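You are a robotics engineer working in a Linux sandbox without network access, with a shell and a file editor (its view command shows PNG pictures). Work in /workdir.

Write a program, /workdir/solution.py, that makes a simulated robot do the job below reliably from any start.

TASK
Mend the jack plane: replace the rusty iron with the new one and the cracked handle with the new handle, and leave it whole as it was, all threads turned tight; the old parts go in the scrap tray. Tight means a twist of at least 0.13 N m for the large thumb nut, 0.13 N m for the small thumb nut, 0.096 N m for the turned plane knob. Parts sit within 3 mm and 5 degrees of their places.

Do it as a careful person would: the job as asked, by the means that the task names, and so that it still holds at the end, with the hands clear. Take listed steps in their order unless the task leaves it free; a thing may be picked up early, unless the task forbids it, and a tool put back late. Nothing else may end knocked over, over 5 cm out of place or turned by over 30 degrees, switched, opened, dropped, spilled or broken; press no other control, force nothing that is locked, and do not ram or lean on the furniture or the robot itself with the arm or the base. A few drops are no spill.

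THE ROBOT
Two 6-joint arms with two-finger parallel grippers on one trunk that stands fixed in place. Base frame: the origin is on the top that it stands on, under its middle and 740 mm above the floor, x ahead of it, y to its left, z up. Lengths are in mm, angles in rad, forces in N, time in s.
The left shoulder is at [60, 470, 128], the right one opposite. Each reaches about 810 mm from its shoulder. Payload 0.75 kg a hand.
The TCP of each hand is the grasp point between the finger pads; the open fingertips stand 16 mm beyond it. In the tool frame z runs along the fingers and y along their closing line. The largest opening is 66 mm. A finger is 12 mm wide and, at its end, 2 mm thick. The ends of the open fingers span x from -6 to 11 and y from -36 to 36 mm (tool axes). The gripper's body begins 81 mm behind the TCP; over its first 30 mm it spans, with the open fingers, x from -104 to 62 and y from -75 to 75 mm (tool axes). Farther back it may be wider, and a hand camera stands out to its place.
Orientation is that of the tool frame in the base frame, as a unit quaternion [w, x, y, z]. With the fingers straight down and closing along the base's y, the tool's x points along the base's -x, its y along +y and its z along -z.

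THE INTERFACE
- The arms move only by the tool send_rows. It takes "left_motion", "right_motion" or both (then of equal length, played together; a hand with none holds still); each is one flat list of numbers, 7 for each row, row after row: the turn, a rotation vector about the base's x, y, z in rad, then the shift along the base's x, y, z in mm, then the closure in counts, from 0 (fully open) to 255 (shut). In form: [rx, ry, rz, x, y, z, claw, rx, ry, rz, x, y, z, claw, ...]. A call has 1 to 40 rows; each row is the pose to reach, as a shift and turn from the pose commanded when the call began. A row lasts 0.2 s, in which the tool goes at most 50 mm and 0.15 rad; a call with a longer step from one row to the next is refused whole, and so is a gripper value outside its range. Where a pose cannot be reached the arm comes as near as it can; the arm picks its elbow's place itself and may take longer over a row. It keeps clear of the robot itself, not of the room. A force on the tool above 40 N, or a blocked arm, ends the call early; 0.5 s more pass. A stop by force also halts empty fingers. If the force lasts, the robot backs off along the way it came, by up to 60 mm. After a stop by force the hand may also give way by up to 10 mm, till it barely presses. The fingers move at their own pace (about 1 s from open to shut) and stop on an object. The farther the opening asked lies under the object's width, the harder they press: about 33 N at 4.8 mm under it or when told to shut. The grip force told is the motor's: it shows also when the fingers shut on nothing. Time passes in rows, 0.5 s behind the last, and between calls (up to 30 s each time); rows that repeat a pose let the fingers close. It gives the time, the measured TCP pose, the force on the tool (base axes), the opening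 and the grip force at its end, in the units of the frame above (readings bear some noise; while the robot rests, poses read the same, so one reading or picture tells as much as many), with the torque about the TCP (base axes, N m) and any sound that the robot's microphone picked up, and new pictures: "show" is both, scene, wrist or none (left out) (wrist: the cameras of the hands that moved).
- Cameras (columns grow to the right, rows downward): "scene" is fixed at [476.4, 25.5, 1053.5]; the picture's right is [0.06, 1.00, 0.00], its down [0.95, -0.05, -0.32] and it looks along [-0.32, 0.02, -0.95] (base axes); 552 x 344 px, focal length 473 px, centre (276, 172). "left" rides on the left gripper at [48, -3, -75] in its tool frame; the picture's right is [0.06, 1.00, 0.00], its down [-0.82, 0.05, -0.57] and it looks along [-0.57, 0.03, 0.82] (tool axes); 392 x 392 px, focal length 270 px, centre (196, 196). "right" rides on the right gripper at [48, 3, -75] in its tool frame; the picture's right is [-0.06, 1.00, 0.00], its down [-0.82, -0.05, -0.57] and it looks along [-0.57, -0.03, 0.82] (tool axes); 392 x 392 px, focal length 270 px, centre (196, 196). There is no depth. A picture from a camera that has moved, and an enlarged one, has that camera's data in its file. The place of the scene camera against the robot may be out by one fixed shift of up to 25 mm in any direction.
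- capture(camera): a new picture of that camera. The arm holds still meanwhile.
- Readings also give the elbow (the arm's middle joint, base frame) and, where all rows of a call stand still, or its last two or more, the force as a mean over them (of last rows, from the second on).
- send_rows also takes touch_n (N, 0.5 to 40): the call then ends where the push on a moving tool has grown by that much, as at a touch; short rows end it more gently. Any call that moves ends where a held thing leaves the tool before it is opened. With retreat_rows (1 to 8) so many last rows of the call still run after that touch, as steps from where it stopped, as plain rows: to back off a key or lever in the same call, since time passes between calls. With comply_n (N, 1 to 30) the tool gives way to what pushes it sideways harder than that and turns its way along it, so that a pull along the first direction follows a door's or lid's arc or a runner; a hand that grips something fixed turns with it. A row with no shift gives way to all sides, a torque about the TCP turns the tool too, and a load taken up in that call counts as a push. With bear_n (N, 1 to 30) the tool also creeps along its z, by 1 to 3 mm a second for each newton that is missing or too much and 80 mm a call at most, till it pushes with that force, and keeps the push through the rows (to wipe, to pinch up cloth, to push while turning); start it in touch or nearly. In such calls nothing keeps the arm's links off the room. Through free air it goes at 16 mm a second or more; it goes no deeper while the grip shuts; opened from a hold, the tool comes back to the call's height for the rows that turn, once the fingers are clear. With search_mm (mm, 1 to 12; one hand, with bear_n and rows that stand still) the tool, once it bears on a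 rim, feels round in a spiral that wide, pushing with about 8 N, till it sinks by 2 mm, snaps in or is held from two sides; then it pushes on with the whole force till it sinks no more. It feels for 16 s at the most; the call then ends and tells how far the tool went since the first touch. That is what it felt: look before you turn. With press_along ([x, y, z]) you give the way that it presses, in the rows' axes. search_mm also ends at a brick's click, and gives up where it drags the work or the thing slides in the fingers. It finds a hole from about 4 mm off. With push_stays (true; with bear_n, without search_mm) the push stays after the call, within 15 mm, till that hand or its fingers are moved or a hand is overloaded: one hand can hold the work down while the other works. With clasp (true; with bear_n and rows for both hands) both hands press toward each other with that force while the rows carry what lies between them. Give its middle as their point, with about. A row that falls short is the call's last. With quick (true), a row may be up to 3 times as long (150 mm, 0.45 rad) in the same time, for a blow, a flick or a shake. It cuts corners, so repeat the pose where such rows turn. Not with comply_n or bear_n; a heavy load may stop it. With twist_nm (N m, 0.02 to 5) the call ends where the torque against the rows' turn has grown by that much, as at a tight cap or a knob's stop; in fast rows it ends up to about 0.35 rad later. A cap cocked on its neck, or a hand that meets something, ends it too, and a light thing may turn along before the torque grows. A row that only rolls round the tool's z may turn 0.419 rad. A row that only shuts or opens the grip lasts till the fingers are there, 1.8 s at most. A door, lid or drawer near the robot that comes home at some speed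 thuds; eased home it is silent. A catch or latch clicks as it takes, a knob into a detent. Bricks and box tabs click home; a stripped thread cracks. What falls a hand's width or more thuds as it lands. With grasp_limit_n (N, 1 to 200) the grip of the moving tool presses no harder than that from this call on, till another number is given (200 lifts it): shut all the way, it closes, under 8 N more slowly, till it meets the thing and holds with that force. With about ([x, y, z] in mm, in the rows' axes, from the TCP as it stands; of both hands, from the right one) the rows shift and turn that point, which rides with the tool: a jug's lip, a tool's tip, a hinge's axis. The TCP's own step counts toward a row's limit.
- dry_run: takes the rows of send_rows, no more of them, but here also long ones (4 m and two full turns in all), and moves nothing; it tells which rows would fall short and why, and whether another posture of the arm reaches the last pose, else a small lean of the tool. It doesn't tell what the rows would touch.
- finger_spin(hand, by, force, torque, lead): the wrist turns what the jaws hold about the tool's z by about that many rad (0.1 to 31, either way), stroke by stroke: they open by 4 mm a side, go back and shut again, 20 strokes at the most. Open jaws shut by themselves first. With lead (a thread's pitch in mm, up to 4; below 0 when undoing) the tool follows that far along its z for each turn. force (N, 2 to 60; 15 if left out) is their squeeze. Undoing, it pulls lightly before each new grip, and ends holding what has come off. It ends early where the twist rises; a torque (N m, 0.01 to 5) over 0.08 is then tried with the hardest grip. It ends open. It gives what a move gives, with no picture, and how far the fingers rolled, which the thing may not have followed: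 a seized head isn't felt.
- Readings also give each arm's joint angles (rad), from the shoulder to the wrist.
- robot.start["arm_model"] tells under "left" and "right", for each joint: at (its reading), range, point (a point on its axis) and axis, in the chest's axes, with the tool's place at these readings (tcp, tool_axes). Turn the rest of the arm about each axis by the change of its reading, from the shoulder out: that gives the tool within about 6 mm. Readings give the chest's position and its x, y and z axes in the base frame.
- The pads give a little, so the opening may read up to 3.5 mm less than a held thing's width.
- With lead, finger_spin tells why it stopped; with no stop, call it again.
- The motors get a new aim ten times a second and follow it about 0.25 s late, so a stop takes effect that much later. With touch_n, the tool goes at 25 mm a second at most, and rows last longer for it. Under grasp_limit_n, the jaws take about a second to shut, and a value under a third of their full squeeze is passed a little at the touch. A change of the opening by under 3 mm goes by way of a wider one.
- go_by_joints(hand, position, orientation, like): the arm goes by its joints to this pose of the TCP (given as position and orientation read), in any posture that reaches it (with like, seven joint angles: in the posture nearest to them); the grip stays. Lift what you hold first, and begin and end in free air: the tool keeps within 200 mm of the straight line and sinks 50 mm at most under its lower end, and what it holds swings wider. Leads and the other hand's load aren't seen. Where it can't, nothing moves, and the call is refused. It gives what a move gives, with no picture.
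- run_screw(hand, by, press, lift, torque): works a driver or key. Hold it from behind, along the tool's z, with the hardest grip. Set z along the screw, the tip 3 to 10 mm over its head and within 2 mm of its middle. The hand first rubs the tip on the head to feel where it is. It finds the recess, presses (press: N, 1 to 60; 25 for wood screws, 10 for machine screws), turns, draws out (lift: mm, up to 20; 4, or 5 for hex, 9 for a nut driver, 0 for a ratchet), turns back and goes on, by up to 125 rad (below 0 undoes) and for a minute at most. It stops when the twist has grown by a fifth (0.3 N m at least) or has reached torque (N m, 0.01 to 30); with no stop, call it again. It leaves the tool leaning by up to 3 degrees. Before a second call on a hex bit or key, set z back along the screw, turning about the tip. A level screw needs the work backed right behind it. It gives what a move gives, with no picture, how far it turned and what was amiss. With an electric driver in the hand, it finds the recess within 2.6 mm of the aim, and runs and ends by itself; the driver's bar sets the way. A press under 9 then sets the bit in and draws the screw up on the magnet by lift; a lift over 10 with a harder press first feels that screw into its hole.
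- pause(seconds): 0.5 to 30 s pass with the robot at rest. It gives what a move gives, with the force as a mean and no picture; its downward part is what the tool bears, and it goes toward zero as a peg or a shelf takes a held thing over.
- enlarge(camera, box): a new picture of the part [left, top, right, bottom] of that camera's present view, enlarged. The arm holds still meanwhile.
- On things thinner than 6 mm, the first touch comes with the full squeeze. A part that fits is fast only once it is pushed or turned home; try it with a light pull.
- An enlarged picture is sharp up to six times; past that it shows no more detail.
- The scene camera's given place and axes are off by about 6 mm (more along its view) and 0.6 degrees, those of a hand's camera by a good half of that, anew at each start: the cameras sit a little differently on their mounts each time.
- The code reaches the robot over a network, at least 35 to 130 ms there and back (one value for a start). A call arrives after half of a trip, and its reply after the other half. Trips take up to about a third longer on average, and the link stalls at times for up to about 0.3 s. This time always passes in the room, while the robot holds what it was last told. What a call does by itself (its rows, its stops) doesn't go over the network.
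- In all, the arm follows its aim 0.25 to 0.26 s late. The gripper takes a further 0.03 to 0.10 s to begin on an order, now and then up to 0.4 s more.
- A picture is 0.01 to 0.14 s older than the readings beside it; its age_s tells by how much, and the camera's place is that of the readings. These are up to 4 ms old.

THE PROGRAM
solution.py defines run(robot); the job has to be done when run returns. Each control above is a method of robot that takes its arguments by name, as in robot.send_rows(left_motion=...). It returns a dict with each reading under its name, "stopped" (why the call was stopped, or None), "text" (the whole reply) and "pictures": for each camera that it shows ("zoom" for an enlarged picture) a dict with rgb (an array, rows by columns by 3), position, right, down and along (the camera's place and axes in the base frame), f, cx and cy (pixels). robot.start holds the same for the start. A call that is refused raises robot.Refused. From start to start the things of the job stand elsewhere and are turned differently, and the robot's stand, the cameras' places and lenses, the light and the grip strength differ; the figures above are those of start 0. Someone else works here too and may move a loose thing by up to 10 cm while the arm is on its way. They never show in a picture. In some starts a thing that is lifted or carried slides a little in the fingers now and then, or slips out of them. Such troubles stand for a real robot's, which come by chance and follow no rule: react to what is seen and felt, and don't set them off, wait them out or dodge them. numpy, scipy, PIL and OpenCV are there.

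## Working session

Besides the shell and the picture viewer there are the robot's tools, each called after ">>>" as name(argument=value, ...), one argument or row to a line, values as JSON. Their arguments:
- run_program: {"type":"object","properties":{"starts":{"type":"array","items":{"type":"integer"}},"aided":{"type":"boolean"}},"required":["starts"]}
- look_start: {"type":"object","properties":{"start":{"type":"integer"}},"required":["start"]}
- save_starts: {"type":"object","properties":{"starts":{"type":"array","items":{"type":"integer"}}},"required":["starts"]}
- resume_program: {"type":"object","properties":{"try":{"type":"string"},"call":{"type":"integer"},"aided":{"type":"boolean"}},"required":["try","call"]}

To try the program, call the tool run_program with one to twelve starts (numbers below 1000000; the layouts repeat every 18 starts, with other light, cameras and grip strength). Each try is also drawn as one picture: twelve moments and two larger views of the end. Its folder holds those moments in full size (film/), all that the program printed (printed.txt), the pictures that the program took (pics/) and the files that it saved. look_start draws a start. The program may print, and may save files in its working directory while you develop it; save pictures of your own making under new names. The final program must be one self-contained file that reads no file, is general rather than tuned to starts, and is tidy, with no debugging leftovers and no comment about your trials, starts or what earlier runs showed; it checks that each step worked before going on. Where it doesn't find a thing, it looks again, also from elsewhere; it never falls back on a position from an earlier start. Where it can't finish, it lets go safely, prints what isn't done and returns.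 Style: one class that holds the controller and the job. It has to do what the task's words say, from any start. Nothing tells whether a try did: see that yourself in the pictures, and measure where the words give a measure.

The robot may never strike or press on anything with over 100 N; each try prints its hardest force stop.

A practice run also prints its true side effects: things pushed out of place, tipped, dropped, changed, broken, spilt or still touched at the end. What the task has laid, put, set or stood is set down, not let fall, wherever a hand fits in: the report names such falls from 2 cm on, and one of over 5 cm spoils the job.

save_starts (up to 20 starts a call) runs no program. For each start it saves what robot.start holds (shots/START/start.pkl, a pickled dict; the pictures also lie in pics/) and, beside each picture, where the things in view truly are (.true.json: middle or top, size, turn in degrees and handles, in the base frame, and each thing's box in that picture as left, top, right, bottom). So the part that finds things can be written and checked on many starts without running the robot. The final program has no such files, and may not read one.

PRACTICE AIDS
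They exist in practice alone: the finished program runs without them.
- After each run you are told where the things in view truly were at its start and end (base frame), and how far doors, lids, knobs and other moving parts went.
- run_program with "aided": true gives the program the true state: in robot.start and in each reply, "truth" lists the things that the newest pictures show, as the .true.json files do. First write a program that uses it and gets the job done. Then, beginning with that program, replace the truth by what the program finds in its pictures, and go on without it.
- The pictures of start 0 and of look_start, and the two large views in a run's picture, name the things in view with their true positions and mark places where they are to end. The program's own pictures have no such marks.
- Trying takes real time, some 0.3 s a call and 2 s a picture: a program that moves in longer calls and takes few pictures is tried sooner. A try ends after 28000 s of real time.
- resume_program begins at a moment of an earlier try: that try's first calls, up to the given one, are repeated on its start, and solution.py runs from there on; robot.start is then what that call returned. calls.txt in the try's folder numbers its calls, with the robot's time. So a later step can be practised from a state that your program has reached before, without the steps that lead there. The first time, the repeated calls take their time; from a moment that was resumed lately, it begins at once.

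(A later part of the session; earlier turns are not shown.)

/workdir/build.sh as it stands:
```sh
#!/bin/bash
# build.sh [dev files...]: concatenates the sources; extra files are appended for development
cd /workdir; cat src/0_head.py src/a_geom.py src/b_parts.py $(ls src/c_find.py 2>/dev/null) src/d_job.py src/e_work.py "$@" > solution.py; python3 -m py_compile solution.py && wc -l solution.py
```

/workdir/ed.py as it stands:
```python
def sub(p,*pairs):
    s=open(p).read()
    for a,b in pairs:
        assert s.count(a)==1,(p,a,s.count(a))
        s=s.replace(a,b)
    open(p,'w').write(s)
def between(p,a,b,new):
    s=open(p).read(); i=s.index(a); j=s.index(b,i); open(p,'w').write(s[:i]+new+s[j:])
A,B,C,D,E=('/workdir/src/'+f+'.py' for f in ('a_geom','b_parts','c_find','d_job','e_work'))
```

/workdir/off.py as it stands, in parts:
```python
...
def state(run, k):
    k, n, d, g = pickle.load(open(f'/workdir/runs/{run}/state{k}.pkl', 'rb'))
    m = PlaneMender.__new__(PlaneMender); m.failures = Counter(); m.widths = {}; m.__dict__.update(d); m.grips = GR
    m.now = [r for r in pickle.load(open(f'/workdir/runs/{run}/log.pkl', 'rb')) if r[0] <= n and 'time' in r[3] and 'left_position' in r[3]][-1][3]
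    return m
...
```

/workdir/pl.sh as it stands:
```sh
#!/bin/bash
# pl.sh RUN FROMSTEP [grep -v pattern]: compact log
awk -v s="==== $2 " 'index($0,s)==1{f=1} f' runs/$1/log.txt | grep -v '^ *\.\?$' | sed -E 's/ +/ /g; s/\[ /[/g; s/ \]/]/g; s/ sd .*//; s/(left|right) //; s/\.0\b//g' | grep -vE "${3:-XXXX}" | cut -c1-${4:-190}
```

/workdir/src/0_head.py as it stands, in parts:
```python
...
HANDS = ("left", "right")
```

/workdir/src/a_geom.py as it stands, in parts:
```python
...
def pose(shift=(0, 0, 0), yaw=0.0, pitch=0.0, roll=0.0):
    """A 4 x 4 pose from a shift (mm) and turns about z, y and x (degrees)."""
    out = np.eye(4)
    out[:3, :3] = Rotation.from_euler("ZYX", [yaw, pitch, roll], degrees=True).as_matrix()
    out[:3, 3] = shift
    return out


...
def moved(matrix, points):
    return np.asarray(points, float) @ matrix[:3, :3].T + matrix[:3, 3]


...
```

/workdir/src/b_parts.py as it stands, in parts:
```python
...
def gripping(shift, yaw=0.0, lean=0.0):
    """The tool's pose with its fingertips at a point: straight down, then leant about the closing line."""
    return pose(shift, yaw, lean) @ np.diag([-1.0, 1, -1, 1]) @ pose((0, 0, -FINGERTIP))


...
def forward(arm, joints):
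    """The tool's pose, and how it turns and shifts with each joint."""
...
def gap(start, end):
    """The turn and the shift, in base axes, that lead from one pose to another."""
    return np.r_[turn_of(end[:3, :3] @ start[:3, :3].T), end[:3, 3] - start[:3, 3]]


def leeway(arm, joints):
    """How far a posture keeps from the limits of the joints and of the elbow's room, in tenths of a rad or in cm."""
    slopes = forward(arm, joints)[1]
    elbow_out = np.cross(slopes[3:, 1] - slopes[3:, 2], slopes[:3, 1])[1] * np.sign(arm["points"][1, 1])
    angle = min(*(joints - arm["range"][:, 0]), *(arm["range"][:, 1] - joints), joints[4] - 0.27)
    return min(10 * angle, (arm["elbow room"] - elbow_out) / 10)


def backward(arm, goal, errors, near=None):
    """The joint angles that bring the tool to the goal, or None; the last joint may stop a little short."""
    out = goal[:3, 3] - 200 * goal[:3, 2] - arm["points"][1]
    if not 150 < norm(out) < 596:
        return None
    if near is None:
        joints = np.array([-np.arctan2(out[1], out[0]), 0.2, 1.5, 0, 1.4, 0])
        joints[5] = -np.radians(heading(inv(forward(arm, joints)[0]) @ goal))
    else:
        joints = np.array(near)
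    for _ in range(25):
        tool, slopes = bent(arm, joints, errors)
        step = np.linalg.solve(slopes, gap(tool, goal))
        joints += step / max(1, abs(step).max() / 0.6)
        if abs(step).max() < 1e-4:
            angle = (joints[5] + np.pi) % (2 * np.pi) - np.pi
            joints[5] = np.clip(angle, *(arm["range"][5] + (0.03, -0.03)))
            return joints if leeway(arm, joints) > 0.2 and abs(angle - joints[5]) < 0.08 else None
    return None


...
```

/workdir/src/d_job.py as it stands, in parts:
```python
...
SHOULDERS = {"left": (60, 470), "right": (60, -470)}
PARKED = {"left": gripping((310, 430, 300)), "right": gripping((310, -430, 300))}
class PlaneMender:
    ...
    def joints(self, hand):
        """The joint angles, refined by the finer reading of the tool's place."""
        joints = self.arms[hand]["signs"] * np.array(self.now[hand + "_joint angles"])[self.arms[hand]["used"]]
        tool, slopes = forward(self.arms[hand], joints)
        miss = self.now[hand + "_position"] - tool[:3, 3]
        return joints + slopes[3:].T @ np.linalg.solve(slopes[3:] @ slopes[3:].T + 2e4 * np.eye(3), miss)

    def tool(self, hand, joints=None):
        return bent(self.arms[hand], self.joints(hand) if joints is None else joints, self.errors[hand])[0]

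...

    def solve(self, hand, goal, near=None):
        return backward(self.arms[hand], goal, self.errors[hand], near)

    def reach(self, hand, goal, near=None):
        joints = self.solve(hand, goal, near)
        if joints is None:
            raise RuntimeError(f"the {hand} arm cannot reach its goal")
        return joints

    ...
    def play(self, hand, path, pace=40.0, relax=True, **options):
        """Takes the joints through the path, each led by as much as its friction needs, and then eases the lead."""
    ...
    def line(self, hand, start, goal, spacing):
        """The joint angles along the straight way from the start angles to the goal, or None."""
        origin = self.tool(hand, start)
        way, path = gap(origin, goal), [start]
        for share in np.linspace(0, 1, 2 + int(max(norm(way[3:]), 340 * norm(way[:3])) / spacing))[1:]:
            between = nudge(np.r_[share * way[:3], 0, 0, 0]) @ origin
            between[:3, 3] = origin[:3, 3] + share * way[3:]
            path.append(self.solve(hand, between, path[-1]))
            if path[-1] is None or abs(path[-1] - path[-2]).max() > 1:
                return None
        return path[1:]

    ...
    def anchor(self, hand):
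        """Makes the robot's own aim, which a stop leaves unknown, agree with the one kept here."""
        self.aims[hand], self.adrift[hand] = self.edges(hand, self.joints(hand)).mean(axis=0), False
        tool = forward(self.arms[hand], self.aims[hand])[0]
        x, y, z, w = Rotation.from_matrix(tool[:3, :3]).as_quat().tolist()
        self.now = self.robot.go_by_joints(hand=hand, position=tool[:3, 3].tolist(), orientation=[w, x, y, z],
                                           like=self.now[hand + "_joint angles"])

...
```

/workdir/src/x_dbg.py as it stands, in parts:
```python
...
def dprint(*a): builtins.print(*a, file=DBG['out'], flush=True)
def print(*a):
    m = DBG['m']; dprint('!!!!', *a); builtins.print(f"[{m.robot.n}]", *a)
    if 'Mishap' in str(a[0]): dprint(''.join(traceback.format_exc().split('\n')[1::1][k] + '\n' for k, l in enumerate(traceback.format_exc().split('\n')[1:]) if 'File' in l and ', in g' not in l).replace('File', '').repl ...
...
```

>>> run_program(
  starts=[136,138,139,141,142,150,156,159],
  aided=true,
)

```text
start 136: the program ran to its end; ended at 2191 s after 931 calls; force stops 0; side effects: none; picture: runs/038_start136/film.png
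truly, at the start (base frame, mm): jack plane middle [169.0, 76.0, 54.0], turned 87.0 degrees; new iron middle [267.0, 362.0, 14.0], turned 101.0 degrees; lever cap middle [168.0, 53.0, 26.0], turned 87.0 degrees; new handle middle [48.0, 234.0, 47.0], turned 34.0 degrees; turned plane knob middle [164.0, -44.0, 32.0], turned 87.0 degrees; large thumb nut middle [168.0, 60.0, 50.0], turned 87.0 degrees; small thumb nut middle [174.0, 174.0, 107.0], turned 87.0 degrees; rusty iron middle [168.0, 59.0, 16.0], turned 87.0 degrees; cracked handle middle [174.0, 174.0, 53.0], turned 87.0 degrees; iron rest middle [237.0, 356.0, 6.0], turned 101.0 degrees; scrap tray middle [160.0, -230.0, 14.0], turned 90.0 degrees
truly, at the end (base frame, mm): jack plane middle [167.0, 91.0, 54.0], turned 86.0 degrees; new iron middle [267.0, 362.0, 14.0], turned 101.0 degrees; lever cap middle [165.0, 68.0, 26.0], turned 86.0 degrees; new handle middle [30.0, 240.0, 47.0], turned 63.0 degrees; turned plane knob middle [159.0, -28.0, 32.0], turned 86.0 degrees; large thumb nut middle [166.0, 75.0, 50.0], turned -139.0 degrees; small thumb nut middle [173.0, 189.0, 107.0], turned -151.0 degrees; rusty iron middle [166.0, 74.0, 16.0], turned 86.0 degrees; cracked handle middle [173.0, 189.0, 53.0], turned 86.0 degrees; scrap top [160.0, -230.0, 4.0], turned 90.0 degrees; iron rest middle [237.0, 356.0, 6.0], turned 101.0 degrees; scrap tray middle [160.0, -230.0, 14.0], turned 90.0 degrees; plane leaflet middle [-227.0, 171.0, 133.0], turned 93.0 degrees
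[218] Mishap: the large nut is not to be found.
[931] OK

start 138: the program ran to its end; ended at 1373 s after 535 calls; force stops 0; side effects: none; picture: runs/038_start138/film.png
truly, at the start (base frame, mm): jack plane middle [114.0, -17.0, 54.0], turned 82.0 degrees; new iron middle [115.0, 311.0, 14.0], turned 84.0 degrees; lever cap middle [111.0, -40.0, 26.0], turned 82.0 degrees; new handle middle [-5.0, 156.0, 47.0], turned -178.0 degrees; turned plane knob middle [97.0, -136.0, 32.0], turned 82.0 degrees; large thumb nut middle [112.0, -33.0, 50.0], turned 82.0 degrees; small thumb nut middle [128.0, 80.0, 107.0], turned 82.0 degrees; rusty iron middle [112.0, -34.0, 16.0], turned 82.0 degrees; cracked handle middle [128.0, 80.0, 53.0], turned 82.0 degrees; scrap top [160.0, -280.0, 4.0], turned 90.0 degrees; scrap tray middle [160.0, -280.0, 14.0], turned 90.0 degrees; iron rest middle [85.0, 314.0, 6.0], turned 84.0 degrees
truly, at the end (base frame, mm): jack plane middle [114.0, -21.0, 54.0], turned 81.0 degrees; new iron middle [115.0, 311.0, 14.0], turned 84.0 degrees; lever cap middle [110.0, -44.0, 26.0], turned 80.0 degrees; new handle middle [-5.0, 156.0, 47.0], turned -178.0 degrees; turned plane knob middle [96.0, -139.0, 32.0], turned 81.0 degrees; large thumb nut middle [43.0, -29.0, 7.0], turned -150.0 degrees; small thumb nut middle [129.0, 76.0, 107.0], turned 81.0 degrees; rusty iron middle [111.0, -37.0, 16.0], turned 81.0 degrees; cracked handle middle [129.0, 76.0, 53.0], turned 81.0 degrees; scrap top [160.0, -280.0, 4.0], turned 90.0 degrees; scrap tray middle [160.0, -280.0, 14.0], turned 90.0 degrees; plane leaflet middle [-224.0, 49.0, 133.0], turned 84.0 degrees; iron rest middle [85.0, 314.0, 6.0], turned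 84.0 degrees
[368] Mishap: there is no way to set the large nut down.
[391] Mishap: there is no way to set the large nut down.
[441] Mishap: the large nut is not where it was.
[466] Mishap: the large nut is not where it was.
[487] Mishap: there is no way to set the large nut down.
[512] Mishap: there is no way to set the large nut down.
[535] Mishap: there is no way to set the large nut down.
[535] FAILED

start 139: the program ran to its end; ended at 2006 s after 762 calls; force stops 0; side effects: none; picture: runs/038_start139/film.png
truly, at the start (base frame, mm): jack plane middle [164.0, 83.0, 54.0], turned 107.0 degrees; new iron middle [301.0, 309.0, 14.0], turned 82.0 degrees; lever cap middle [170.0, 61.0, 26.0], turned 107.0 degrees; new handle middle [127.0, 333.0, 47.0], turned -109.0 degrees; turned plane knob middle [198.0, -32.0, 32.0], turned 107.0 degrees; large thumb nut middle [168.0, 67.0, 50.0], turned 107.0 degrees; small thumb nut middle [135.0, 177.0, 107.0], turned 107.0 degrees; rusty iron middle [168.0, 67.0, 16.0], turned 107.0 degrees; cracked handle middle [135.0, 177.0, 53.0], turned 107.0 degrees; iron rest middle [272.0, 313.0, 6.0], turned 82.0 degrees; scrap tray middle [210.0, -230.0, 14.0], turned 90.0 degrees
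truly, at the end (base frame, mm): jack plane middle [163.0, 85.0, 54.0], turned 107.0 degrees; new iron middle [301.0, 309.0, 14.0], turned 82.0 degrees; lever cap middle [170.0, 63.0, 26.0], turned 105.0 degrees; new handle middle [127.0, 333.0, 47.0], turned -109.0 degrees; turned plane knob middle [198.0, -30.0, 32.0], turned 107.0 degrees; large thumb nut middle [68.0, 37.0, 7.0], turned 109.0 degrees; small thumb nut middle [135.0, 179.0, 107.0], turned 107.0 degrees; rusty iron middle [169.0, 69.0, 16.0], turned 105.0 degrees; cracked handle middle [135.0, 179.0, 53.0], turned 107.0 degrees; scrap top [210.0, -230.0, 4.0], turned 90.0 degrees; scrap tray middle [210.0, -230.0, 14.0], turned 90.0 degrees; plane leaflet middle [-179.0, 145.0, 133.0], turned 87.0 degrees; iron rest middle [272.0, 313.0, 6.0], turned 82.0 degrees
[201] Mishap: the left arm stopped in row 6 (left hand): the held thing left the tool; the commanded pose is now the measured one.
[243] Mishap: the right arm stopped in row 23 (right hand): the held thing left the tool; the commanded pose is now the measured one.
[287] Mishap: the left arm stopped in row 6 (left hand): the held thing left the tool; the commanded pose is now the measured one.
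[425] Mishap: the right arm fell short of its way.
[515] Mishap: the right arm fell short of its way.
[594] Mishap: the left arm fell short of its way.
[630] Mishap: the left arm fell short of its way.
[666] Mishap: the left arm fell short of its way.
[722] Mishap: the large nut is not where it was.
[762] Mishap: the large nut is not where it was.
[762] FAILED

start 141: the program ran to its end; ended at 2490 s after 907 calls; force stops 0; side effects: pl nut on the floor; picture: runs/038_start141/film.png
truly, at the start (base frame, mm): jack plane middle [139.0, 92.0, 54.0], turned 78.0 degrees; new iron middle [262.0, 335.0, 14.0], turned 89.0 degrees; lever cap middle [135.0, 70.0, 26.0], turned 78.0 degrees; new handle middle [91.0, 114.0, 30.0], turned 141.0 degrees; turned plane knob middle [115.0, -26.0, 32.0], turned 78.0 degrees; large thumb nut middle [136.0, 76.0, 50.0], turned 78.0 degrees; small thumb nut middle [159.0, 188.0, 107.0], turned 78.0 degrees; rusty iron middle [136.0, 75.0, 16.0], turned 78.0 degrees; cracked handle middle [159.0, 188.0, 53.0], turned 78.0 degrees; scrap top [160.0, -230.0, 4.0], turned 90.0 degrees; iron rest middle [232.0, 336.0, 6.0], turned 89.0 degrees; scrap tray middle [160.0, -230.0, 14.0], turned 90.0 degrees
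truly, at the end (base frame, mm): jack plane middle [136.0, 99.0, 54.0], turned 76.0 degrees; new iron middle [262.0, 335.0, 14.0], turned 89.0 degrees; lever cap middle [131.0, 77.0, 26.0], turned 76.0 degrees; new handle middle [21.0, 176.0, 47.0], turned 45.0 degrees; turned plane knob middle [107.0, -17.0, 32.0], turned 76.0 degrees; large thumb nut middle [132.0, 84.0, 50.0], turned 89.0 degrees; rusty iron middle [132.0, 83.0, 16.0], turned 76.0 degrees; cracked handle middle [160.0, 195.0, 53.0], turned 76.0 degrees; scrap top [160.0, -231.0, 4.0], turned 90.0 degrees; iron rest middle [232.0, 336.0, 6.0], turned 89.0 degrees; scrap tray middle [160.0, -231.0, 14.0], turned 90.0 degrees
[347] Mishap: the left arm cannot reach its goal.
[646] Mishap: the small nut is not to be found.
[682] Mishap: the small nut is not to be found.
[727] Mishap: the small nut is not to be found.
[772] Mishap: the small nut is not to be found.
[817] Mishap: the small nut is not to be found.
[862] Mishap: the small nut is not to be found.
[907] Mishap: the small nut is not to be found.
[907] FAILED

start 142: the program ran to its end; ended at 1291 s after 551 calls; force stops 0; side effects: pl nut is still touched; picture: runs/038_start142/film.png
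truly, at the start (base frame, mm): jack plane middle [198.0, -7.0, 54.0], turned 97.0 degrees; new iron middle [208.0, 346.0, 14.0], turned 106.0 degrees; lever cap middle [201.0, -29.0, 26.0], turned 97.0 degrees; new handle middle [57.0, 128.0, 47.0], turned -160.0 degrees; turned plane knob middle [214.0, -126.0, 32.0], turned 97.0 degrees; large thumb nut middle [200.0, -23.0, 50.0], turned 97.0 degrees; small thumb nut middle [185.0, 90.0, 107.0], turned 97.0 degrees; rusty iron middle [200.0, -23.0, 16.0], turned 97.0 degrees; cracked handle middle [185.0, 90.0, 53.0], turned 97.0 degrees; scrap top [210.0, -280.0, 4.0], turned 90.0 degrees; scrap tray middle [210.0, -280.0, 14.0], turned 90.0 degrees; iron rest middle [180.0, 337.0, 6.0], turned 106.0 degrees
truly, at the end (base frame, mm): jack plane middle [196.0, -6.0, 54.0], turned 95.0 degrees; new iron middle [208.0, 346.0, 14.0], turned 106.0 degrees; lever cap middle [198.0, -30.0, 26.0], turned 95.0 degrees; new handle middle [57.0, 128.0, 47.0], turned -160.0 degrees; turned plane knob middle [207.0, -126.0, 32.0], turned 95.0 degrees; large thumb nut middle [198.0, -22.0, 50.0], turned -115.0 degrees; small thumb nut middle [186.0, -18.0, 67.0], turned -151.0 degrees; rusty iron middle [198.0, -23.0, 16.0], turned 95.0 degrees; cracked handle middle [188.0, 91.0, 53.0], turned 95.0 degrees; scrap top [210.0, -280.0, 4.0], turned 90.0 degrees; scrap tray middle [210.0, -280.0, 14.0], turned 90.0 degrees; iron rest middle [180.0, 337.0, 6.0], turned 106.0 degrees; plane leaflet middle [-176.0, -112.0, 133.0], turned 88.0 degrees
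[551] Mishap: the right arm cannot reach its goal.
[551] Mishap: the right arm cannot reach its goal.
[551] Mishap: the right arm cannot reach its goal.
[551] Mishap: the right arm cannot reach its goal.
[551] Mishap: the right arm cannot reach its goal.
[551] Mishap: the right arm cannot reach its goal.
[551] Mishap: the right arm cannot reach its goal.
[551] FAILED

start 150: the program ran to its end; ended at 1259 s after 541 calls; force stops 0; side effects: none; picture: runs/038_start150/film.png
truly, at the start (base frame, mm): jack plane middle [133.0, 35.0, 54.0], turned 104.0 degrees; new iron middle [266.0, 297.0, 14.0], turned 75.0 degrees; lever cap middle [138.0, 13.0, 26.0], turned 104.0 degrees; new handle middle [269.0, 170.0, 47.0], turned -165.0 degrees; turned plane knob middle [161.0, -82.0, 32.0], turned 104.0 degrees; large thumb nut middle [137.0, 19.0, 50.0], turned 104.0 degrees; small thumb nut middle [110.0, 130.0, 107.0], turned 104.0 degrees; rusty iron middle [137.0, 18.0, 16.0], turned 104.0 degrees; cracked handle middle [110.0, 130.0, 53.0], turned 104.0 degrees; iron rest middle [237.0, 305.0, 6.0], turned 75.0 degrees; scrap tray middle [160.0, -230.0, 14.0], turned 90.0 degrees
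truly, at the end (base frame, mm): jack plane middle [131.0, 31.0, 54.0], turned 101.0 degrees; new iron middle [266.0, 297.0, 14.0], turned 75.0 degrees; lever cap middle [135.0, 8.0, 26.0], turned 101.0 degrees; new handle middle [269.0, 170.0, 47.0], turned -165.0 degrees; turned plane knob middle [154.0, -86.0, 32.0], turned 101.0 degrees; large thumb nut middle [134.0, 16.0, 50.0], turned -46.0 degrees; small thumb nut middle [59.0, 44.0, 7.0], turned -40.0 degrees; rusty iron middle [134.0, 14.0, 16.0], turned 101.0 degrees; cracked handle middle [112.0, 127.0, 53.0], turned 101.0 degrees; scrap top [160.0, -230.0, 4.0], turned 90.0 degrees; scrap tray middle [160.0, -230.0, 14.0], turned 90.0 degrees; plane leaflet middle [-201.0, -75.0, 133.0], turned 84.0 degrees; iron rest middle [237.0, 305.0, 6.0], turned 75.0 degrees
[274] Mishap: the large nut is not where it was.
Traceback (most recent call last):
  File "solution.py", line 2111, in run
    exp(m) if 'exp' in globals() else m.mend()
    ~~~^^^
  File "solution.py", line 2136, in exp
    for _ in range(3): ok = ok and m.attempt(drop, name) and m.attempt(again, name)
                                   ~~~~~~~~~^^^^^^^^^^^^
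  File "solution.py", line 2099, in attempt
    r = _attempt(m, step, name); DBG['k'] += 1
  File "solution.py", line 1988, in attempt
    step(name) if name else step()
    ~~~~^^^^^^
  File "solution.py", line 2132, in drop
    def drop(name): toss(m, name, rng)
                    ~~~~^^^^^^^^^^^^^^
  File "solution.py", line 2119, in toss
    hand, grip, _ = m.plan(name, m.spots(name, m.place_of(name)[:2, 3], resting(name)[0]))
    ^^^^^^^^^^^^^
TypeError: cannot unpack non-iterable NoneType object

start 156: the program ran to its end; ended at 867 s after 331 calls; force stops 0; side effects: none; picture: runs/038_start156/film.png
truly, at the start (base frame, mm): jack plane middle [114.0, -17.0, 54.0], turned 82.0 degrees; lever cap middle [111.0, -40.0, 26.0], turned 82.0 degrees; new handle middle [-5.0, 156.0, 47.0], turned -178.0 degrees; turned plane knob middle [97.0, -136.0, 32.0], turned 82.0 degrees; large thumb nut middle [112.0, -33.0, 50.0], turned 82.0 degrees; small thumb nut middle [128.0, 80.0, 107.0], turned 82.0 degrees; rusty iron middle [112.0, -34.0, 16.0], turned 82.0 degrees; cracked handle middle [128.0, 80.0, 53.0], turned 82.0 degrees; scrap top [160.0, -280.0, 4.0], turned 90.0 degrees; scrap tray middle [160.0, -280.0, 14.0], turned 90.0 degrees
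truly, at the end (base frame, mm): jack plane middle [114.0, -19.0, 54.0], turned 82.0 degrees; new iron middle [115.0, 311.0, 14.0], turned 84.0 degrees; lever cap middle [111.0, -42.0, 26.0], turned 82.0 degrees; new handle middle [-5.0, 156.0, 47.0], turned -178.0 degrees; turned plane knob middle [96.0, -138.0, 32.0], turned 82.0 degrees; large thumb nut middle [26.0, -52.0, 7.0], turned -9.0 degrees; small thumb nut middle [128.0, 78.0, 107.0], turned 82.0 degrees; rusty iron middle [111.0, -36.0, 16.0], turned 82.0 degrees; cracked handle middle [128.0, 78.0, 53.0], turned 82.0 degrees; scrap top [160.0, -280.0, 4.0], turned 90.0 degrees; scrap tray middle [160.0, -280.0, 14.0], turned 90.0 degrees; plane leaflet middle [-224.0, 49.0, 133.0], turned 84.0 degrees; iron rest middle [85.0, 314.0, 6.0], turned 84.0 degrees
[175] Mishap: there is no way to set the large nut down.
[203] Mishap: the right arm fell short of its way.
[235] Mishap: the right arm fell short of its way.
[261] Mishap: the large nut is not where it was.
[282] Mishap: there is no way to set the large nut down.
[302] Mishap: there is no way to set the large nut down.
[331] Mishap: the right arm fell short of its way.
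[331] FAILED

start 159: the program ran to its end; ended at 1085 s after 420 calls; force stops 0; side effects: none; picture: runs/038_start159/film.png
truly, at the start (base frame, mm): jack plane middle [139.0, 92.0, 54.0], turned 78.0 degrees; new iron middle [262.0, 335.0, 14.0], turned 89.0 degrees; lever cap middle [135.0, 70.0, 26.0], turned 78.0 degrees; new handle middle [91.0, 114.0, 30.0], turned 141.0 degrees; turned plane knob middle [115.0, -26.0, 32.0], turned 78.0 degrees; large thumb nut middle [136.0, 76.0, 50.0], turned 78.0 degrees; small thumb nut middle [159.0, 188.0, 107.0], turned 78.0 degrees; rusty iron middle [136.0, 75.0, 16.0], turned 78.0 degrees; cracked handle middle [159.0, 188.0, 53.0], turned 78.0 degrees; scrap top [160.0, -230.0, 4.0], turned 90.0 degrees; iron rest middle [232.0, 336.0, 6.0], turned 89.0 degrees; scrap tray middle [160.0, -230.0, 14.0], turned 90.0 degrees
truly, at the end (base frame, mm): jack plane middle [139.0, 93.0, 54.0], turned 79.0 degrees; new iron middle [262.0, 335.0, 14.0], turned 89.0 degrees; lever cap middle [135.0, 70.0, 26.0], turned 79.0 degrees; new handle middle [22.0, 177.0, 47.0], turned 45.0 degrees; turned plane knob middle [116.0, -24.0, 32.0], turned 79.0 degrees; large thumb nut middle [89.0, 94.0, 7.0], turned -177.0 degrees; small thumb nut middle [159.0, 189.0, 107.0], turned 79.0 degrees; rusty iron middle [136.0, 77.0, 16.0], turned 79.0 degrees; cracked handle middle [159.0, 189.0, 53.0], turned 79.0 degrees; scrap top [160.0, -230.0, 4.0], turned 90.0 degrees; iron rest middle [232.0, 336.0, 6.0], turned 89.0 degrees; plane leaflet middle [-193.0, -16.0, 133.0], turned 100.0 degrees; scrap tray middle [160.0, -230.0, 14.0], turned 90.0 degrees
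[266] Mishap: there is no way to set the large nut down.
[289] Mishap: there is no way to set the large nut down.
[312] Mishap: there is no way to set the large nut down.
[335] Mishap: there is no way to set the large nut down.
[358] Mishap: there is no way to set the large nut down.
[386] Mishap: there is no way to set the large nut down.
[420] Mishap: there is no way to set the large nut down.
[420] FAILED
```

```bash
cd /workdir; for s in 136 138 139 141 142 150 156 159; do echo "== $s"; grep -hE "TOSSED|poise|study .* nut True|Mishap" runs/038_start$s/log.txt | sed -E 's/^\[([0-9]+)-[0-9]+ t[0-9]+\]/\1/; s/ +/ /g; s/\[ /[/g; s/ \]/]/g; s/(large|small) (nut|thu)//g; s/fitted False TRUE.*//; s/\.[0-9]\b//g; s/!!!! Mishap//; s/study (left|right) +True/=>/' | cut -c1-75 | awk '/poise/{printf "%s ",$0; next}{print}' | cut -c1-125 | head -24; done
```

```text
== 136
TOSSED  [177. 52. 97.]
: the  is not to be found.
247 poise  [173 14 10] y87 t35  [166, 9, 14] -163 33 237 => [173 15 10] y87 t35 
TOSSED  [160. -39. 81.]
315 poise  [130 -40 -2] y4 t19  [124, -47, 9] -10 19 305 => [131 -40 2] y4 t18 
TOSSED  [158. -43. 116.]
374 poise  [126 -59 10] y6 t155  [124, -66, 12] -123 158 364 => [128 -58 18] y6 t156 
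TOSSED  [174. -56. 110.]
648 poise  [176 -94 10] y-136 t88  [175, -98, 11] -47 90 638 => [176 -94 11.] y-138 t90 
TOSSED  [193. -5. 97.]
729 poise  [249 -136 10] y80 t90  [242, -136, 11] 170 90 719 => [249 -135 11.] y82 t90 
TOSSED  [181. -18. 98.]
796 poise  [225 -19 0] y-147 t2  [220, -25, 7] 0 0 786 => [225 -19 0.] y-147 t0 
== 138
TOSSED  [153. -53. 120.]
177 poise  [177 -38 9] y-69 t179  [172, -39, 7] 48 180 167 => [176 -37 13] y-69 t180 
TOSSED  [143. 14. 117.]
282 poise  [143 12 28] y93 t13  [138, 9, 36] 45 12 272 => [142 12 29.] y93 t12 
TOSSED  [93. -38. 69.]
368 poise  [48 -26 14] y117 t178  [43, -29, 7] -150 180 358 => [47 -26. 13] y117 t180 
: there is no way to set the  down.
391 poise  [46 -27 11] y142 t178  [43, -29, 7] -150 180 381 => [45 -26 13] y142 t180 
: there is no way to set the  down.
438 poise  [41 -24 -4] y137 t33  [43, -29, 7] -150 180 428 => [42. -24 4] y137 t33 
: the  is not where it was.
462 poise  [38 -24 -6] y133 t32  [43, -29, 7] -150 180 455 => [39 -24 4] y133 t32 
: the  is not where it was.
487 poise  [38 -28 10.] y-13 t178  [43, -29, 7] -150 180 480 => [39 -28 13] y-13 t180 
: there is no way to set the  down.
512 poise  [36 -29 14] y-36 t177  [43, -29, 7] -150 180 505 => [36 -29 13] y-36 t180 
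: there is no way to set the  down.
535 poise  [28 -24 2] y127 t31  [43, -29, 7] -150 180 525 => [30 -25 4] y127 t31 
: there is no way to set the  down.
== 139
TOSSED  [168. 83. 117.]
188 poise  [151. 142 34] y-72 t115  [145, 131, 30] -29 117 178 => [151 142 34] y-72 t114 
: the left arm stopped in row 6 (left hand): the held thing left the tool; 
224 poise  [154 126. 23] y-73 t64  [144, 131, 30] -43 117 214 => [154 126 23] y-73 t65 
: the right arm stopped in row 23 (right hand): the held thing left the too
274 poise  [251. 269 13.] y-161 t90  [236, 263, 15] 109 90 264 => [250 269 15.] y15 t90 
: the left arm stopped in row 6 (left hand): the held thing left the tool; 
327 poise  [260 248 10] y-161 t90  [244, 243, 15] 108 90 317 => [260 249 15.] y17 t90 
TOSSED  [151. 60. 79.]
413 poise  [76 40 15] y5 t177  [68, 37, 7] 109 180 403 => [76 40 13] y5 t180 
: the right arm fell short of its way.
506 poise  [78. 42 13] y41 t178  [68, 37, 7] 109 180 496 => [77 43 13] y41 t180 
: the right arm fell short of its way.
585 poise  [77 44 13] y54 t177  [68, 37, 7] 109 180 575 => [77 44 13] y53 t180 
: the left arm fell short of its way.
620 poise  [82 44 16] y21 t177  [68, 37, 7] 109 180 610 => [83 44 13] y21 t180 
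: the left arm fell short of its way.
656 poise  [85 44 16.] y29 t177  [68, 37, 7] 109 180 646 => [85 45. 13] y29 t180 
: the left arm fell short of its way.
717 poise  [87 47 15] y28 t177  [68, 37, 7] 109 180 707 => [87 47 13] y28 t180 
: the  is not where it was.
757 poise  [90 44 13] y22 t176  [68, 37, 7] 109 180 747 => [91 44 13] y22 t180 
: the  is not where it was.
== 141
TOSSED  [207. 104. 75.]
223 poise  [207 104 -1] y149 t2  [208, 100, 7] -161 0 213 => [207 105. 0.] y148 t0 
TOSSED  [187. 98. 125.]
254 poise  [186 97 -2] y164 t3  [187, 95, 7] -160 0 244 => [186 98 -0.] y164 t0 
TOSSED  [147. -11. 101.]
316 poise  [239 -122 7] y-80 t179  [239, -125, 7] 102 180 306 => [240. -121 13] y-80 t180 
: the left arm cannot reach its goal.
372 poise  [238. -92 12] y90 t90  [237, -88, 15] -179 90 362 => [237 -92 15.] y90 t90 
TOSSED  [162. 143. 95.]
: the  is not to be found.
: the  is not to be found.
: the  is not to be found.
: the  is not to be found.
: the  is not to be found.
: the  is not to be found.
: the  is not to be found.
== 142
TOSSED  [156. -161. 102.]
175 poise  [155 -160 -4] y-113 t2  [153, -163, 7] 16 0 165 => [154 -160 -0.] y-112 t0 
TOSSED  [152. -108. 122.]
207 poise  [153 -105 -2] y-50 t2  [151, -112, 7] 11 0 197 => [153 -105 0.] y-50 t0 
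TOSSED  [226. 57. 102.]
242 poise  [301 73 11] y167 t176  [297, 66, 7] -161 180 232 => [301 74 13] y167 t180 
TOSSED  [195. -7. 86.]
533 poise  [191. -6. 60] y61 t51  [186, -18, 67] -151 48 523 => [190 -5 60] y61 t51 
: the right arm cannot reach its goal.
: the right arm cannot reach its goal.
: the right arm cannot reach its goal.
: the right arm cannot reach its goal.
: the right arm cannot reach its goal.
: the right arm cannot reach its goal.
: the right arm cannot reach its goal.
== 150
TOSSED  [138. 18. 109.]
175 poise  [161 -48 3] y171 t2  [159, -50, 13] -170 0 164 => [162 -48 -0.] y171 t0 
TOSSED  [148. -69. 110.]
239 poise  [79 -66 1.] y-40 t2  [76, -70, 7] 153 0 229 => [79 -66 0.] y-40 t0 
TOSSED  [183. -102. 117.]
271 poise  [194 -112. 22] y102 t152  [187, -111, 10] 108 28 261 => [194 -112 23] y102 t152 
: the  is not where it was.
287 poise  [193 -106 6] y97 t30  [187, -111, 10] 108 28 277 => [192 -106 6] y97 t30 
TOSSED  [133. 39. 100.]
541 poise  [62 44 -2] y-73 t3  [59, 44, 7] -40 0 531 => [62 44 -0.] y-73 t0 
== 156
TOSSED  [88. -59. 84.]
175 poise  [31 -52 9] y51 t178  [26, -52, 7] -9 180 168 => [31 -52 13] y51 t180 
: there is no way to set the  down.
195 poise  [28 -48 8] y-108 t178  [26, -52, 7] -9 180 188 => [29 -49 13] y-108 t180 
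: the right arm fell short of its way.
226 poise  [25 -43 -7] y91 t35  [26, -52, 7] -9 180 219 => [28 -46 5] y91 t36 
: the right arm fell short of its way.
258 poise  [26 -46 -1] y77 t40  [26, -52, 7] -9 180 251 => [28 -48 6] y77 t40 
: the  is not where it was.
282 poise  [15 -45 -3] y148 t62  [26, -52, 7] -9 180 275 => [17. -45 11] y148 t62 
: there is no way to set the  down.
302 poise  [11 -46 -2] y161 t61  [26, -52, 7] -9 180 295 => [11 -45 11] y161 t61 
: there is no way to set the  down.
322 poise  [19 -51 12] y78 t177  [26, -52, 7] -9 180 315 => [19 -51 13] y78 t180 
: the right arm fell short of its way.
== 159
TOSSED  [95. 256. 79.]
233 poise  [94 256 -3] y7 t2  [98, 254, 7] -24 0 223 => [94 257 -0.] y7 t0 
TOSSED  [105. 93. 113.]
266 poise  [86 96 15] y50 t177  [89, 94, 7] -177 180 256 => [86 96 13] y50 t180 
: there is no way to set the  down.
289 poise  [86 95 10] y78 t177  [89, 94, 7] -177 180 279 => [85 96. 13] y78 t180 
: there is no way to set the  down.
312 poise  [87 94. 9] y100 t177  [89, 94, 7] -177 180 302 => [87 94 13] y100 t180 
: there is no way to set the  down.
335 poise  [87 93 9] y78 t177  [89, 94, 7] -177 180 325 => [86 94 13] y78 t180 
: there is no way to set the  down.
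358 poise  [88. 93 9] y102 t177  [89, 94, 7] -177 180 348 => [88 94. 13] y102 t180 
: there is no way to set the  down.
386 poise  [86 92 10] y-5 t176  [89, 94, 7] -177 180 376 => [87 92 13] y-5 t180 
: there is no way to set the  down.
420 poise  [89 91 9.] y110 t177  [89, 94, 7] -177 180 410 => [89 92 13] y111 t180 
: there is no way to set the  down.
```

```bash
cd /workdir && for s in 139 156; do grep -h "STOP\|plan large nut [lr]" runs/038_start$s/log.txt | grep -B1 STOP | cut -c1-330 | head -16; done; echo; ./pl.sh 038_start142 11 'fit o|settle|roll|""' 150 | head -30;  grep -A12 -m1 "Mishap" runs/038_start142/log.txt | cut -c1-80; grep -B6 -A12 -m1 "Mishap" runs/038_start141/log.txt | cut -c1-150
```

```text
[188-188 t503] plan large nut left tool tilt 24 -> [220. 180.  15.] y45.0 t90.0
  [201] send_rows {} STOP stopped in row 6 (left hand): the held thing left the tool; the commanded pose is now the measured one
[224-224 t597] plan large nut right tool tilt 25 -> [280.  30.  15.] y-90.0 t90.0
  [243] send_rows {} STOP stopped in row 23 (right hand): the held thing left the tool; the commanded pose is now the measured one
[274-274 t728] plan large nut left tool tilt 0 -> [260. 205.  15.] y-90.0 t90.0
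  [287] send_rows {} STOP stopped in row 6 (left hand): the held thing left the tool; the commanded pose is now the measured one
--
[413-413 t1042] plan large nut right tool tilt 45 -> [  40. -170.   15.] y0.0 t90.0
  [425] send_rows {} STOP right hand out of reach, approached as far as the arm can: row 2 (row 2: the arm would meet the robot's body; short by 9.0 mm and 0.017 rad)
[506-506 t1309] plan large nut right tool tilt 45 -> [  40. -170.   15.] y45.0 t90.0
  [515] send_rows {} STOP right hand out of reach, approached as far as the arm can: row 3 (row 3: the arm would meet the robot's body; short by 9.0 mm and 0.0 rad)
[585-585 t1512] plan large nut left tool tilt 45 -> [280.  80.  15.] y-90.0 t90.0
  [594] send_rows {} STOP left hand out of reach, approached as far as the arm can: row 5 (row 5: the arm would meet the robot's body; short by 4.0 mm and 0.0 rad)
[620-620 t1611] plan large nut left tool tilt 45 -> [ 60. 130.  15.] y135.0 t90.0
  [630] send_rows {} STOP left hand out of reach, approached as far as the arm can: row 6 (row 6: the arm would meet the robot's body; short by 7.0 mm and 0.0 rad)
[656-656 t1708] plan large nut left tool tilt 45 -> [ 60. 155.  15.] y-45.0 t90.0
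[195-195 t530] plan large nut right tool tilt 45 -> [  20. -170.   15.] y135.0 t90.0
  [203] send_rows {} STOP right hand out of reach, approached as far as the arm can: row 2 (row 2: the arm would meet the robot's body; short by 7.0 mm and 0.0 rad)
[226-226 t613] plan large nut right tool tilt 16 -> [200. -45.   0.] y90.0 t0.0
  [235] send_rows {} STOP right hand out of reach, approached as far as the arm can: row 1 (row 1: the arm would meet the robot's body; short by 3.0 mm and 0.0 rad)
--
[322-322 t835] plan large nut right tool tilt 45 -> [  20. -170.   15.] y135.0 t90.0
  [331] send_rows {} STOP right hand out of reach, approached as far as the arm can: row 5 (row 5: the arm would meet the robot's body; short by 7.0 mm and 0.0 rad)

==== 11 set_aside small nut call 438 t 1024.2 real 02:42:24
[438-438 t1024] wrist_for small nut -2.9 2.9
[439-441 t1036] travel at [192. 93. 188.] miss [0.2 0.1 -0.3] [-0.8 -0.3 -0.9] F [0.2, -0.4, -0.9] w 34.9
[441-442 t1036] look plane jack plan [197, -8, 54] 95 0 | small thu [188, 89, 107] 95 0
[442-443 t1039] glide at [193. 93. 153.] miss [0. 0.1 -0.1] [-0.3 -0. -0.] F [1.6, -0.6, 0.8] w 34.9
[443-444 t1039] look plane jack plan [197, -8, 54] 95 0 | small thu [188, 89, 107] 95 0
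[444-445 t1042] glide at [193. 93. 118.] miss [0. 0. -0.2] [0.1 -0.1 0.1] F [1.6, -2.5, 0.6] w 34.9
[445-446 t1043] look plane jack plan [197, -8, 54] 95 0 | small thu [188, 89, 107] 95 0
[446-447 t1044] close small nut w 20.8 G 31.8
[450-451 t1054] look plane jack plan [197, -8, 54] 95 0 | small thu [188, 89, 108] 68 0
[451-452 t1055] close small nut w 20.3 G 32.2
[455-456 t1066] look plane jack plan [197, -8, 54] 95 0 | small thu [188, 89, 109] 41 0
[456-457 t1067] close small nut w 20.2 G 32.3
[460-461 t1078] look plane jack plan [197, -8, 54] 95 0 | small thu [188, 89, 110] 15 0
[462-463 t1080] close small nut w 20.6 G 32.4
[466-467 t1090] look plane jack plan [197, -8, 54] 95 0 | small thu [188, 89, 110] -14 0
[467-468 t1092] close small nut w 20.5 G 32.1
[471-472 t1102] look plane jack plan [197, -8, 54] 95 0 | small thu [188, 89, 111] -43 0
[472-473 t1104] close small nut w 20.4 G 31.8
[474-475 t1110] glide at [192. 93. 130.] miss [-0.7 -0.2 -0.1] [0.5 -2.5 5.8] F [-0.5, 0.4, -12.1] w 20.7
[474-476 t1111] tug False F [-0.4, 3.1, 7.8]
[478-479 t1117] look plane jack plan [196, -6, 54] 95 0 | small thu [188, 91, 112] -74 0
[480-481 t1120] close small nut w 20.3 G 32.3
[482-483 t1126] glide at [192. 96. 133.] miss [-0.4 -0.1 -0.] [-0.1 -0.7 0.1] F [-0.3, -0.1, -1.9] w 20.3
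[483-484 t1128] glide at [192. 96. 141.] miss [-0.4 -0.1 -0.2] [1.1 -0.8 0.3] F [1, 0.2, -2.2] w 20.3
[482-484 t1128] tug True F [1, 0.2, -2.2]
[484-484 t1128] take small nut [0.51 -0.2 20.15]
[484-485 t1129] glide at [191. 97. 153.] miss [-0. -0.1 0.] [0.8 -1.2 -1.4] F [0.2, -0.2, 0.3] w 20.3
[485-486 t1130] look plane jack plan [196, -6, 54] 95 0 | small thu [185, 94, 141] -103 1 grip [0.2 -0.4 0.] [-0.5 0.1 20.2] h 33.7
[486-486 t1130] plan small nut None
!!!! Mishap: the right arm cannot reach its goal.
   "", line 1988, in attempt
   "", line 2131, in again
   "", line 1890, in set_aside
   "", line 1719, in lay_out
   "", line 1719, in <genexpr>
   "", line 1697, in move
   "", line 1662, in pick
   "", line 1628, in lift
   "", line 1609, in pull

---- recover small nut set()
!!!! Mishap: the right arm cannot reach its goal.
   fit o103 confirm large nut share 1.00 step [ 0.  -0.3  0.1] [2.3 3.7 3.6]
[344-345 t887] look left large nut large thu [237, -88, 15] -179 90
[345-346 t890] glide left at [239. -47.  49.] miss [-0.2 -0.3  0.2] [ 0.2 -1.3  0.6] F [1.1, -0.2, -0.3] w 42.2
[346-346 t890] settle left at [239. -47.  49.] miss [-0.2 -0.3  0.2] [ 0.2 -1.3  0.6] F [1.1, -0.2, -0.3] w 42.2
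   fit o104 confirm large nut share 0.98 step [-0.2  0.3  0. ] [-1.1 -0.2  0.5]
[346-347 t891] look left large nut large thu [237, -88, 15] -179 90
!!!! Mishap: the left arm cannot reach its goal.
   "", line 1988, in attempt
   "", line 2131, in again
   "", line 1890, in set_aside
   "", line 1719, in lay_out
   "", line 1719, in <genexpr>
   "", line 1697, in move
   "", line 1659, in pick
   "", line 1580, in approach

---- recover large nut set()
[347-348 t894] glide left at [239.  -7.  86.] miss [0.2 0.1 0.1] [-0.1  0.6 -2.5] F [-0.7, 0.9, -0.2] w 42.2
[349-350 t903] travel left at [ 77. 130. 296.] miss [-0.1 -0.  -0.1] [ 0.3 -1.1  0.9] F [0.1, 1.2, -2.4] w 65.8
```

```bash
cd /workdir && ls runs/038_start142/state* runs/038_start141/state*r* runs/038_start159/state*r* runs/038_start138/state*r* runs/038_start139/state*r* runs/038_start150/*.pkl| sed 's/runs.038_start//' | tr '\n' ' '; ./build.sh; cat > /tmp/v.py <<'E'
import sys; sys.path.insert(0,'/workdir')
from off import *
for run,k in (('038_start142',glob.glob('runs/038_start142/state*r551.pkl')[0].split('state')[1][:-4]),('038_start141',glob.glob('runs/038_start141/state*r347.pkl')[0].split('state')[1][:-4])):
    m=state(run,k); h=m.busy; j=m.joints(h); a=m.arms[h]; T=m.tool(h)
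    print(h,j,leeway(a,j),T[:3,3],T[:3,2],norm(T[:3,3]-200*T[:3,2]-a['points'][1]),a['range'].T,a['elbow room'])
    for d in (T@pose((0,0,10)),T@pose((0,0,35)),pose((0,0,16))@T,pose((0,0,40))@T): 
        s=m.solve(h,d,j); print(s, None if s is None else leeway(a,s), norm(d[:3,3]-200*d[:3,2]-a['points'][1]))
E
python3 /tmp/v.py
```

```text
138/state5r164.pkl 138/state7r266.pkl 138/state9r332.pkl 138/state9r368.pkl 138/state9r391.pkl 138/state9r441.pkl 138/state9r466.pkl 138/state9r487.pkl 138/state9r512.pkl 139/state5r163.pkl 139/state5r201.pkl 139/state5r243.pkl 139/state5r287.pkl 139/state7r400.pkl 139/state7r425.pkl 139/state7r515.pkl 139/state7r594.pkl 139/state7r630.pkl 139/state7r666.pkl 139/state7r722.pkl 141/state13r610.pkl 141/state13r646.pkl 141/state13r682.pkl 141/state13r727.pkl 141/state13r772.pkl 141/state13r817.pkl 141/state13r862.pkl 141/state5r210.pkl 141/state7r241.pkl 141/state9r302.pkl 141/state9r347.pkl 142/state0.pkl 142/state1.pkl 142/state10.pkl 142/state11.pkl 142/state12.pkl 142/state13.pkl 142/state13r513.pkl 142/state13r551.pkl 142/state2.pkl 142/state3.pkl 142/state4.pkl 142/state5.pkl 142/state5r162.pkl 142/state6.pkl 142/state7.pkl 142/state7r194.pkl 142/state8.pkl 142/state9.pkl 142/state9r227.pkl 150/crash.pkl 150/log.pkl 150/state0.pkl 150/state1.pkl 150/state10.pkl 150/state11.pkl 150/state12.pkl 150/state13.pkl 150/state13r528.pkl 150/state14.pkl 150/state2.pkl 150/state3.pkl 150/state4.pkl 150/state5.pkl 150/state5r160.pkl 150/state6.pkl 150/state7.pkl 150/state7r224.pkl 150/state8.pkl 150/state9.pkl 150/state9r258.pkl 150/state9r274.pkl 159/state5r220.pkl 159/state7r253.pkl 159/state7r266.pkl 159/state7r289.pkl 159/state7r312.pkl 159/state7r335.pkl 159/state7r358.pkl 159/state7r386.pkl 2020 solution.py
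right [-1.42  0.16  2.21 -1.84  0.29  1.77] 0.19939762817132223 [183.09 -21.5   72.52] [ 0.37  0.67 -0.64] 325.8781477935603 [[-3.05 -1.82  0.03 -3.05 -1.83 -3.05]
 [ 3.05  1.22  3.11  3.05  2.2   3.05]] 25
None None 331.6012778258621
None None 346.7585731769302
None None 329.8290672417647
[-1.42  0.06  2.16 -1.32  0.29  2.3 ] 0.22907433830548996 337.0952138193141
left [1.12 0.42 1.82 1.14 0.32 1.79] 0.494004417075386 [239.01 -45.2   46.86] [-0.   -0.7  -0.71] 420.25841521922536 [[-3.05 -1.82  0.03 -3.05 -1.83 -3.05]
 [ 3.05  1.22  3.11  3.05  2.2   3.05]] 150
[1.13 0.45 1.8  1.16 0.31 1.78] 0.41553481815457927 425.54474274144184
[1.15 0.53 1.73 1.18 0.29 1.76] 0.2475649767535043 439.4784515259428
[1.12 0.39 1.81 1.04 0.34 1.89] 0.7144456297166507 422.9062061557991
[1.12 0.35 1.79 0.91 0.38 2.04] 1.120013677672369 427.9701445999077
```

```bash
cd /workdir && cat > /tmp/e6.py <<'E'
import sys; sys.path.insert(0,'/workdir')
from ed import *
between(B,'def leeway(','    out = goal[:3, 3] - 200','''def leeway(arm, joints, give=0):
    """How far a posture keeps from the joints' limits, a straight wrist and the wall, in tenths of a rad or in cm.

    The last two may be neared by as much as give."""
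    slopes = forward(arm, joints)[1]
    elbow_out = np.cross(slopes[3:, 1] - slopes[3:, 2], slopes[:3, 1])[1] * np.sign(arm["points"][1, 1])
    return min(*10 * (joints - arm["range"][:, 0]), *10 * (arm["range"][:, 1] - joints),
               10 * (joints[4] - 0.27) + give, (arm["elbow room"] - elbow_out) / 10 + give)


def backward(arm, goal, errors, near=None, give=0):
    """The joint angles that bring the tool to the goal, or None; the last joint may stop a little short."""
''')
sub(B,('leeway(arm, joints) > 0.2','leeway(arm, joints, give) > 0.2'))
sub(D,('''    def solve(self, hand, goal, near=None):
        return backward(self.arms[hand], goal, self.errors[hand], near)
''','''    def solve(self, hand, goal, near=None, give=0):
        return backward(self.arms[hand], goal, self.errors[hand], near, give)
'''),('joints = self.solve(hand, goal, near)\n','joints = self.solve(hand, goal, near, 1)\n'),
('path.append(self.solve(hand, between, path[-1]))','path.append(self.solve(hand, between, path[-1], 1))'))
E
python3 /tmp/e6.py; cat > src/x_keep.py <<'E'


def exp(m):
    rng = np.random.default_rng(1); out = []
    for hand in HANDS:
        m.play(hand, np.linspace(m.joints(hand), m.solve(hand, PARKED[hand]), 8)[1:]); m.anchor(hand)
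        origin = forward(m.arms[hand], m.aims[hand])[0]; n = 0; s = np.sign(SHOULDERS[hand][1])
        while n < 160:
            az = rng.uniform(-40, 120) * s; z = rng.choice([3, 3, 3, 20, 50, 90]); lean = rng.choice([0, 0, 15, 30, 45, 45, 55])
            T = pose(yaw=az + rng.uniform(-110, 110)) @ pose(pitch=lean) @ gripping((0, 0, 0), rng.uniform(0, 360))
            a, b = (pose(moved(pose(yaw=az), (r, 0, z))) @ T for r in (200, 30))
            j = m.solve(hand, a)
            if j is None or m.line(hand, j, b, 20) is None: continue
            J = np.linspace(m.aims[hand], j, 9)[1:]
            rows = [np.r_[gap(origin, P), 100] for P in [forward(m.arms[hand], q)[0] for q in J] + [b]]
            try: r = m.robot.dry_run(**{hand + '_motion': np.ravel(rows).tolist()})
            except m.robot.Refused as e: dprint('refused', e); continue
            n += 1; out.append((hand, a, b, r['text'])); dprint(hand, r['text'])
    pickle.dump(out, open('keep.pkl', 'wb'))
E
./build.sh src/x_dbg.py src/x_keep.py
```

```text
2136 solution.py
```

>>> run_program(
  starts=[138],
  aided=true,
)

```text
start 138: the program ran to its end; ended at 54 s after 324 calls; force stops 0; side effects: none; picture: runs/039_start138/film.png
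truly, at the start (base frame, mm): jack plane middle [114.0, -17.0, 54.0], turned 82.0 degrees; new iron middle [115.0, 311.0, 14.0], turned 84.0 degrees; lever cap middle [111.0, -40.0, 26.0], turned 82.0 degrees; new handle middle [-5.0, 156.0, 47.0], turned -178.0 degrees; turned plane knob middle [97.0, -136.0, 32.0], turned 82.0 degrees; large thumb nut middle [112.0, -33.0, 50.0], turned 82.0 degrees; small thumb nut middle [128.0, 80.0, 107.0], turned 82.0 degrees; rusty iron middle [112.0, -34.0, 16.0], turned 82.0 degrees; cracked handle middle [128.0, 80.0, 53.0], turned 82.0 degrees; scrap top [160.0, -280.0, 4.0], turned 90.0 degrees; scrap tray middle [160.0, -280.0, 14.0], turned 90.0 degrees; iron rest middle [85.0, 314.0, 6.0], turned 84.0 degrees
truly, at the end (base frame, mm): jack plane middle [114.0, -17.0, 54.0], turned 82.0 degrees; new iron middle [115.0, 311.0, 14.0], turned 84.0 degrees; lever cap middle [111.0, -40.0, 26.0], turned 82.0 degrees; new handle middle [-5.0, 156.0, 47.0], turned -178.0 degrees; turned plane knob middle [97.0, -136.0, 32.0], turned 82.0 degrees; large thumb nut middle [112.0, -33.0, 50.0], turned 82.0 degrees; small thumb nut middle [128.0, 80.0, 107.0], turned 82.0 degrees; rusty iron middle [112.0, -34.0, 16.0], turned 82.0 degrees; cracked handle middle [128.0, 80.0, 53.0], turned 82.0 degrees; scrap top [160.0, -280.0, 4.0], turned 90.0 degrees; scrap tray middle [160.0, -280.0, 14.0], turned 90.0 degrees; iron rest middle [85.0, 314.0, 6.0], turned 84.0 degrees
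```

```bash
cd /workdir && r=$(ls runs | tail -1); echo $r; head -12 runs/$r/log.txt | cut -c1-400; wc -l runs/$r/log.txt
```

```text
039_start138
[1-2 t4] anchor left [308.42 430.08 320.83] F [1.0, -0.4, -0.3]
left left hand would fall short: row 9 (row 9: the arm would meet the robot's body; short by 38.0 mm and 0.0 rad; no clear posture reaches the last pose from here)
left left hand would fall short: row 9 (row 9: the arm would meet the robot's body; short by 18.0 mm and 0.0 rad; no clear posture reaches the last pose from here; it does with the tool turned by [0.332, 0.384, -0.122] rad about the base axes)
left left hand would fall short: row 9 (row 9: the arm would meet the robot's body; short by 82.0 mm and 0.0 rad; no clear posture reaches the last pose from here)
left left hand would fall short: row 7, 8, 9 (row 7: joint 6 at its end (1 is at the shoulder); short by 12.0 mm and 0.75 rad; no clear posture reaches the last pose from here)
left left hand would fall short: row 9 (row 9: the arm would meet the robot's body; short by 56.0 mm and 0.0 rad; no clear posture reaches the last pose from here)
left left hand would fall short: row 9 (row 9: the arm would meet the robot's body; short by 49.0 mm and 0.0 rad; no clear posture reaches the last pose from here)
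left left hand would fall short: row 9 (row 9: the arm would meet the robot's body; short by 56.0 mm and 0.0 rad; no clear posture reaches the last pose from here)
left left hand would fall short: row 9 (row 9: the arm would meet the robot's body; short by 41.0 mm and 0.0 rad; no clear posture reaches the last pose from here)
left left hand would fall short: row 9 (row 9: the arm would meet the robot's body; short by 59.0 mm and 0.0 rad; no clear posture reaches the last pose from here)
left left hand would fall short: row 9 (row 9: the arm would meet the robot's body; short by 40.0 mm and 0.0 rad; no clear posture reaches the last pose from here)
left left hand would fall short: row 9 (row 9: the arm would meet the robot's body; short by 100.0 mm and 0.0 rad; no clear posture reaches the last pose from here)
322 runs/039_start138/log.txt
```

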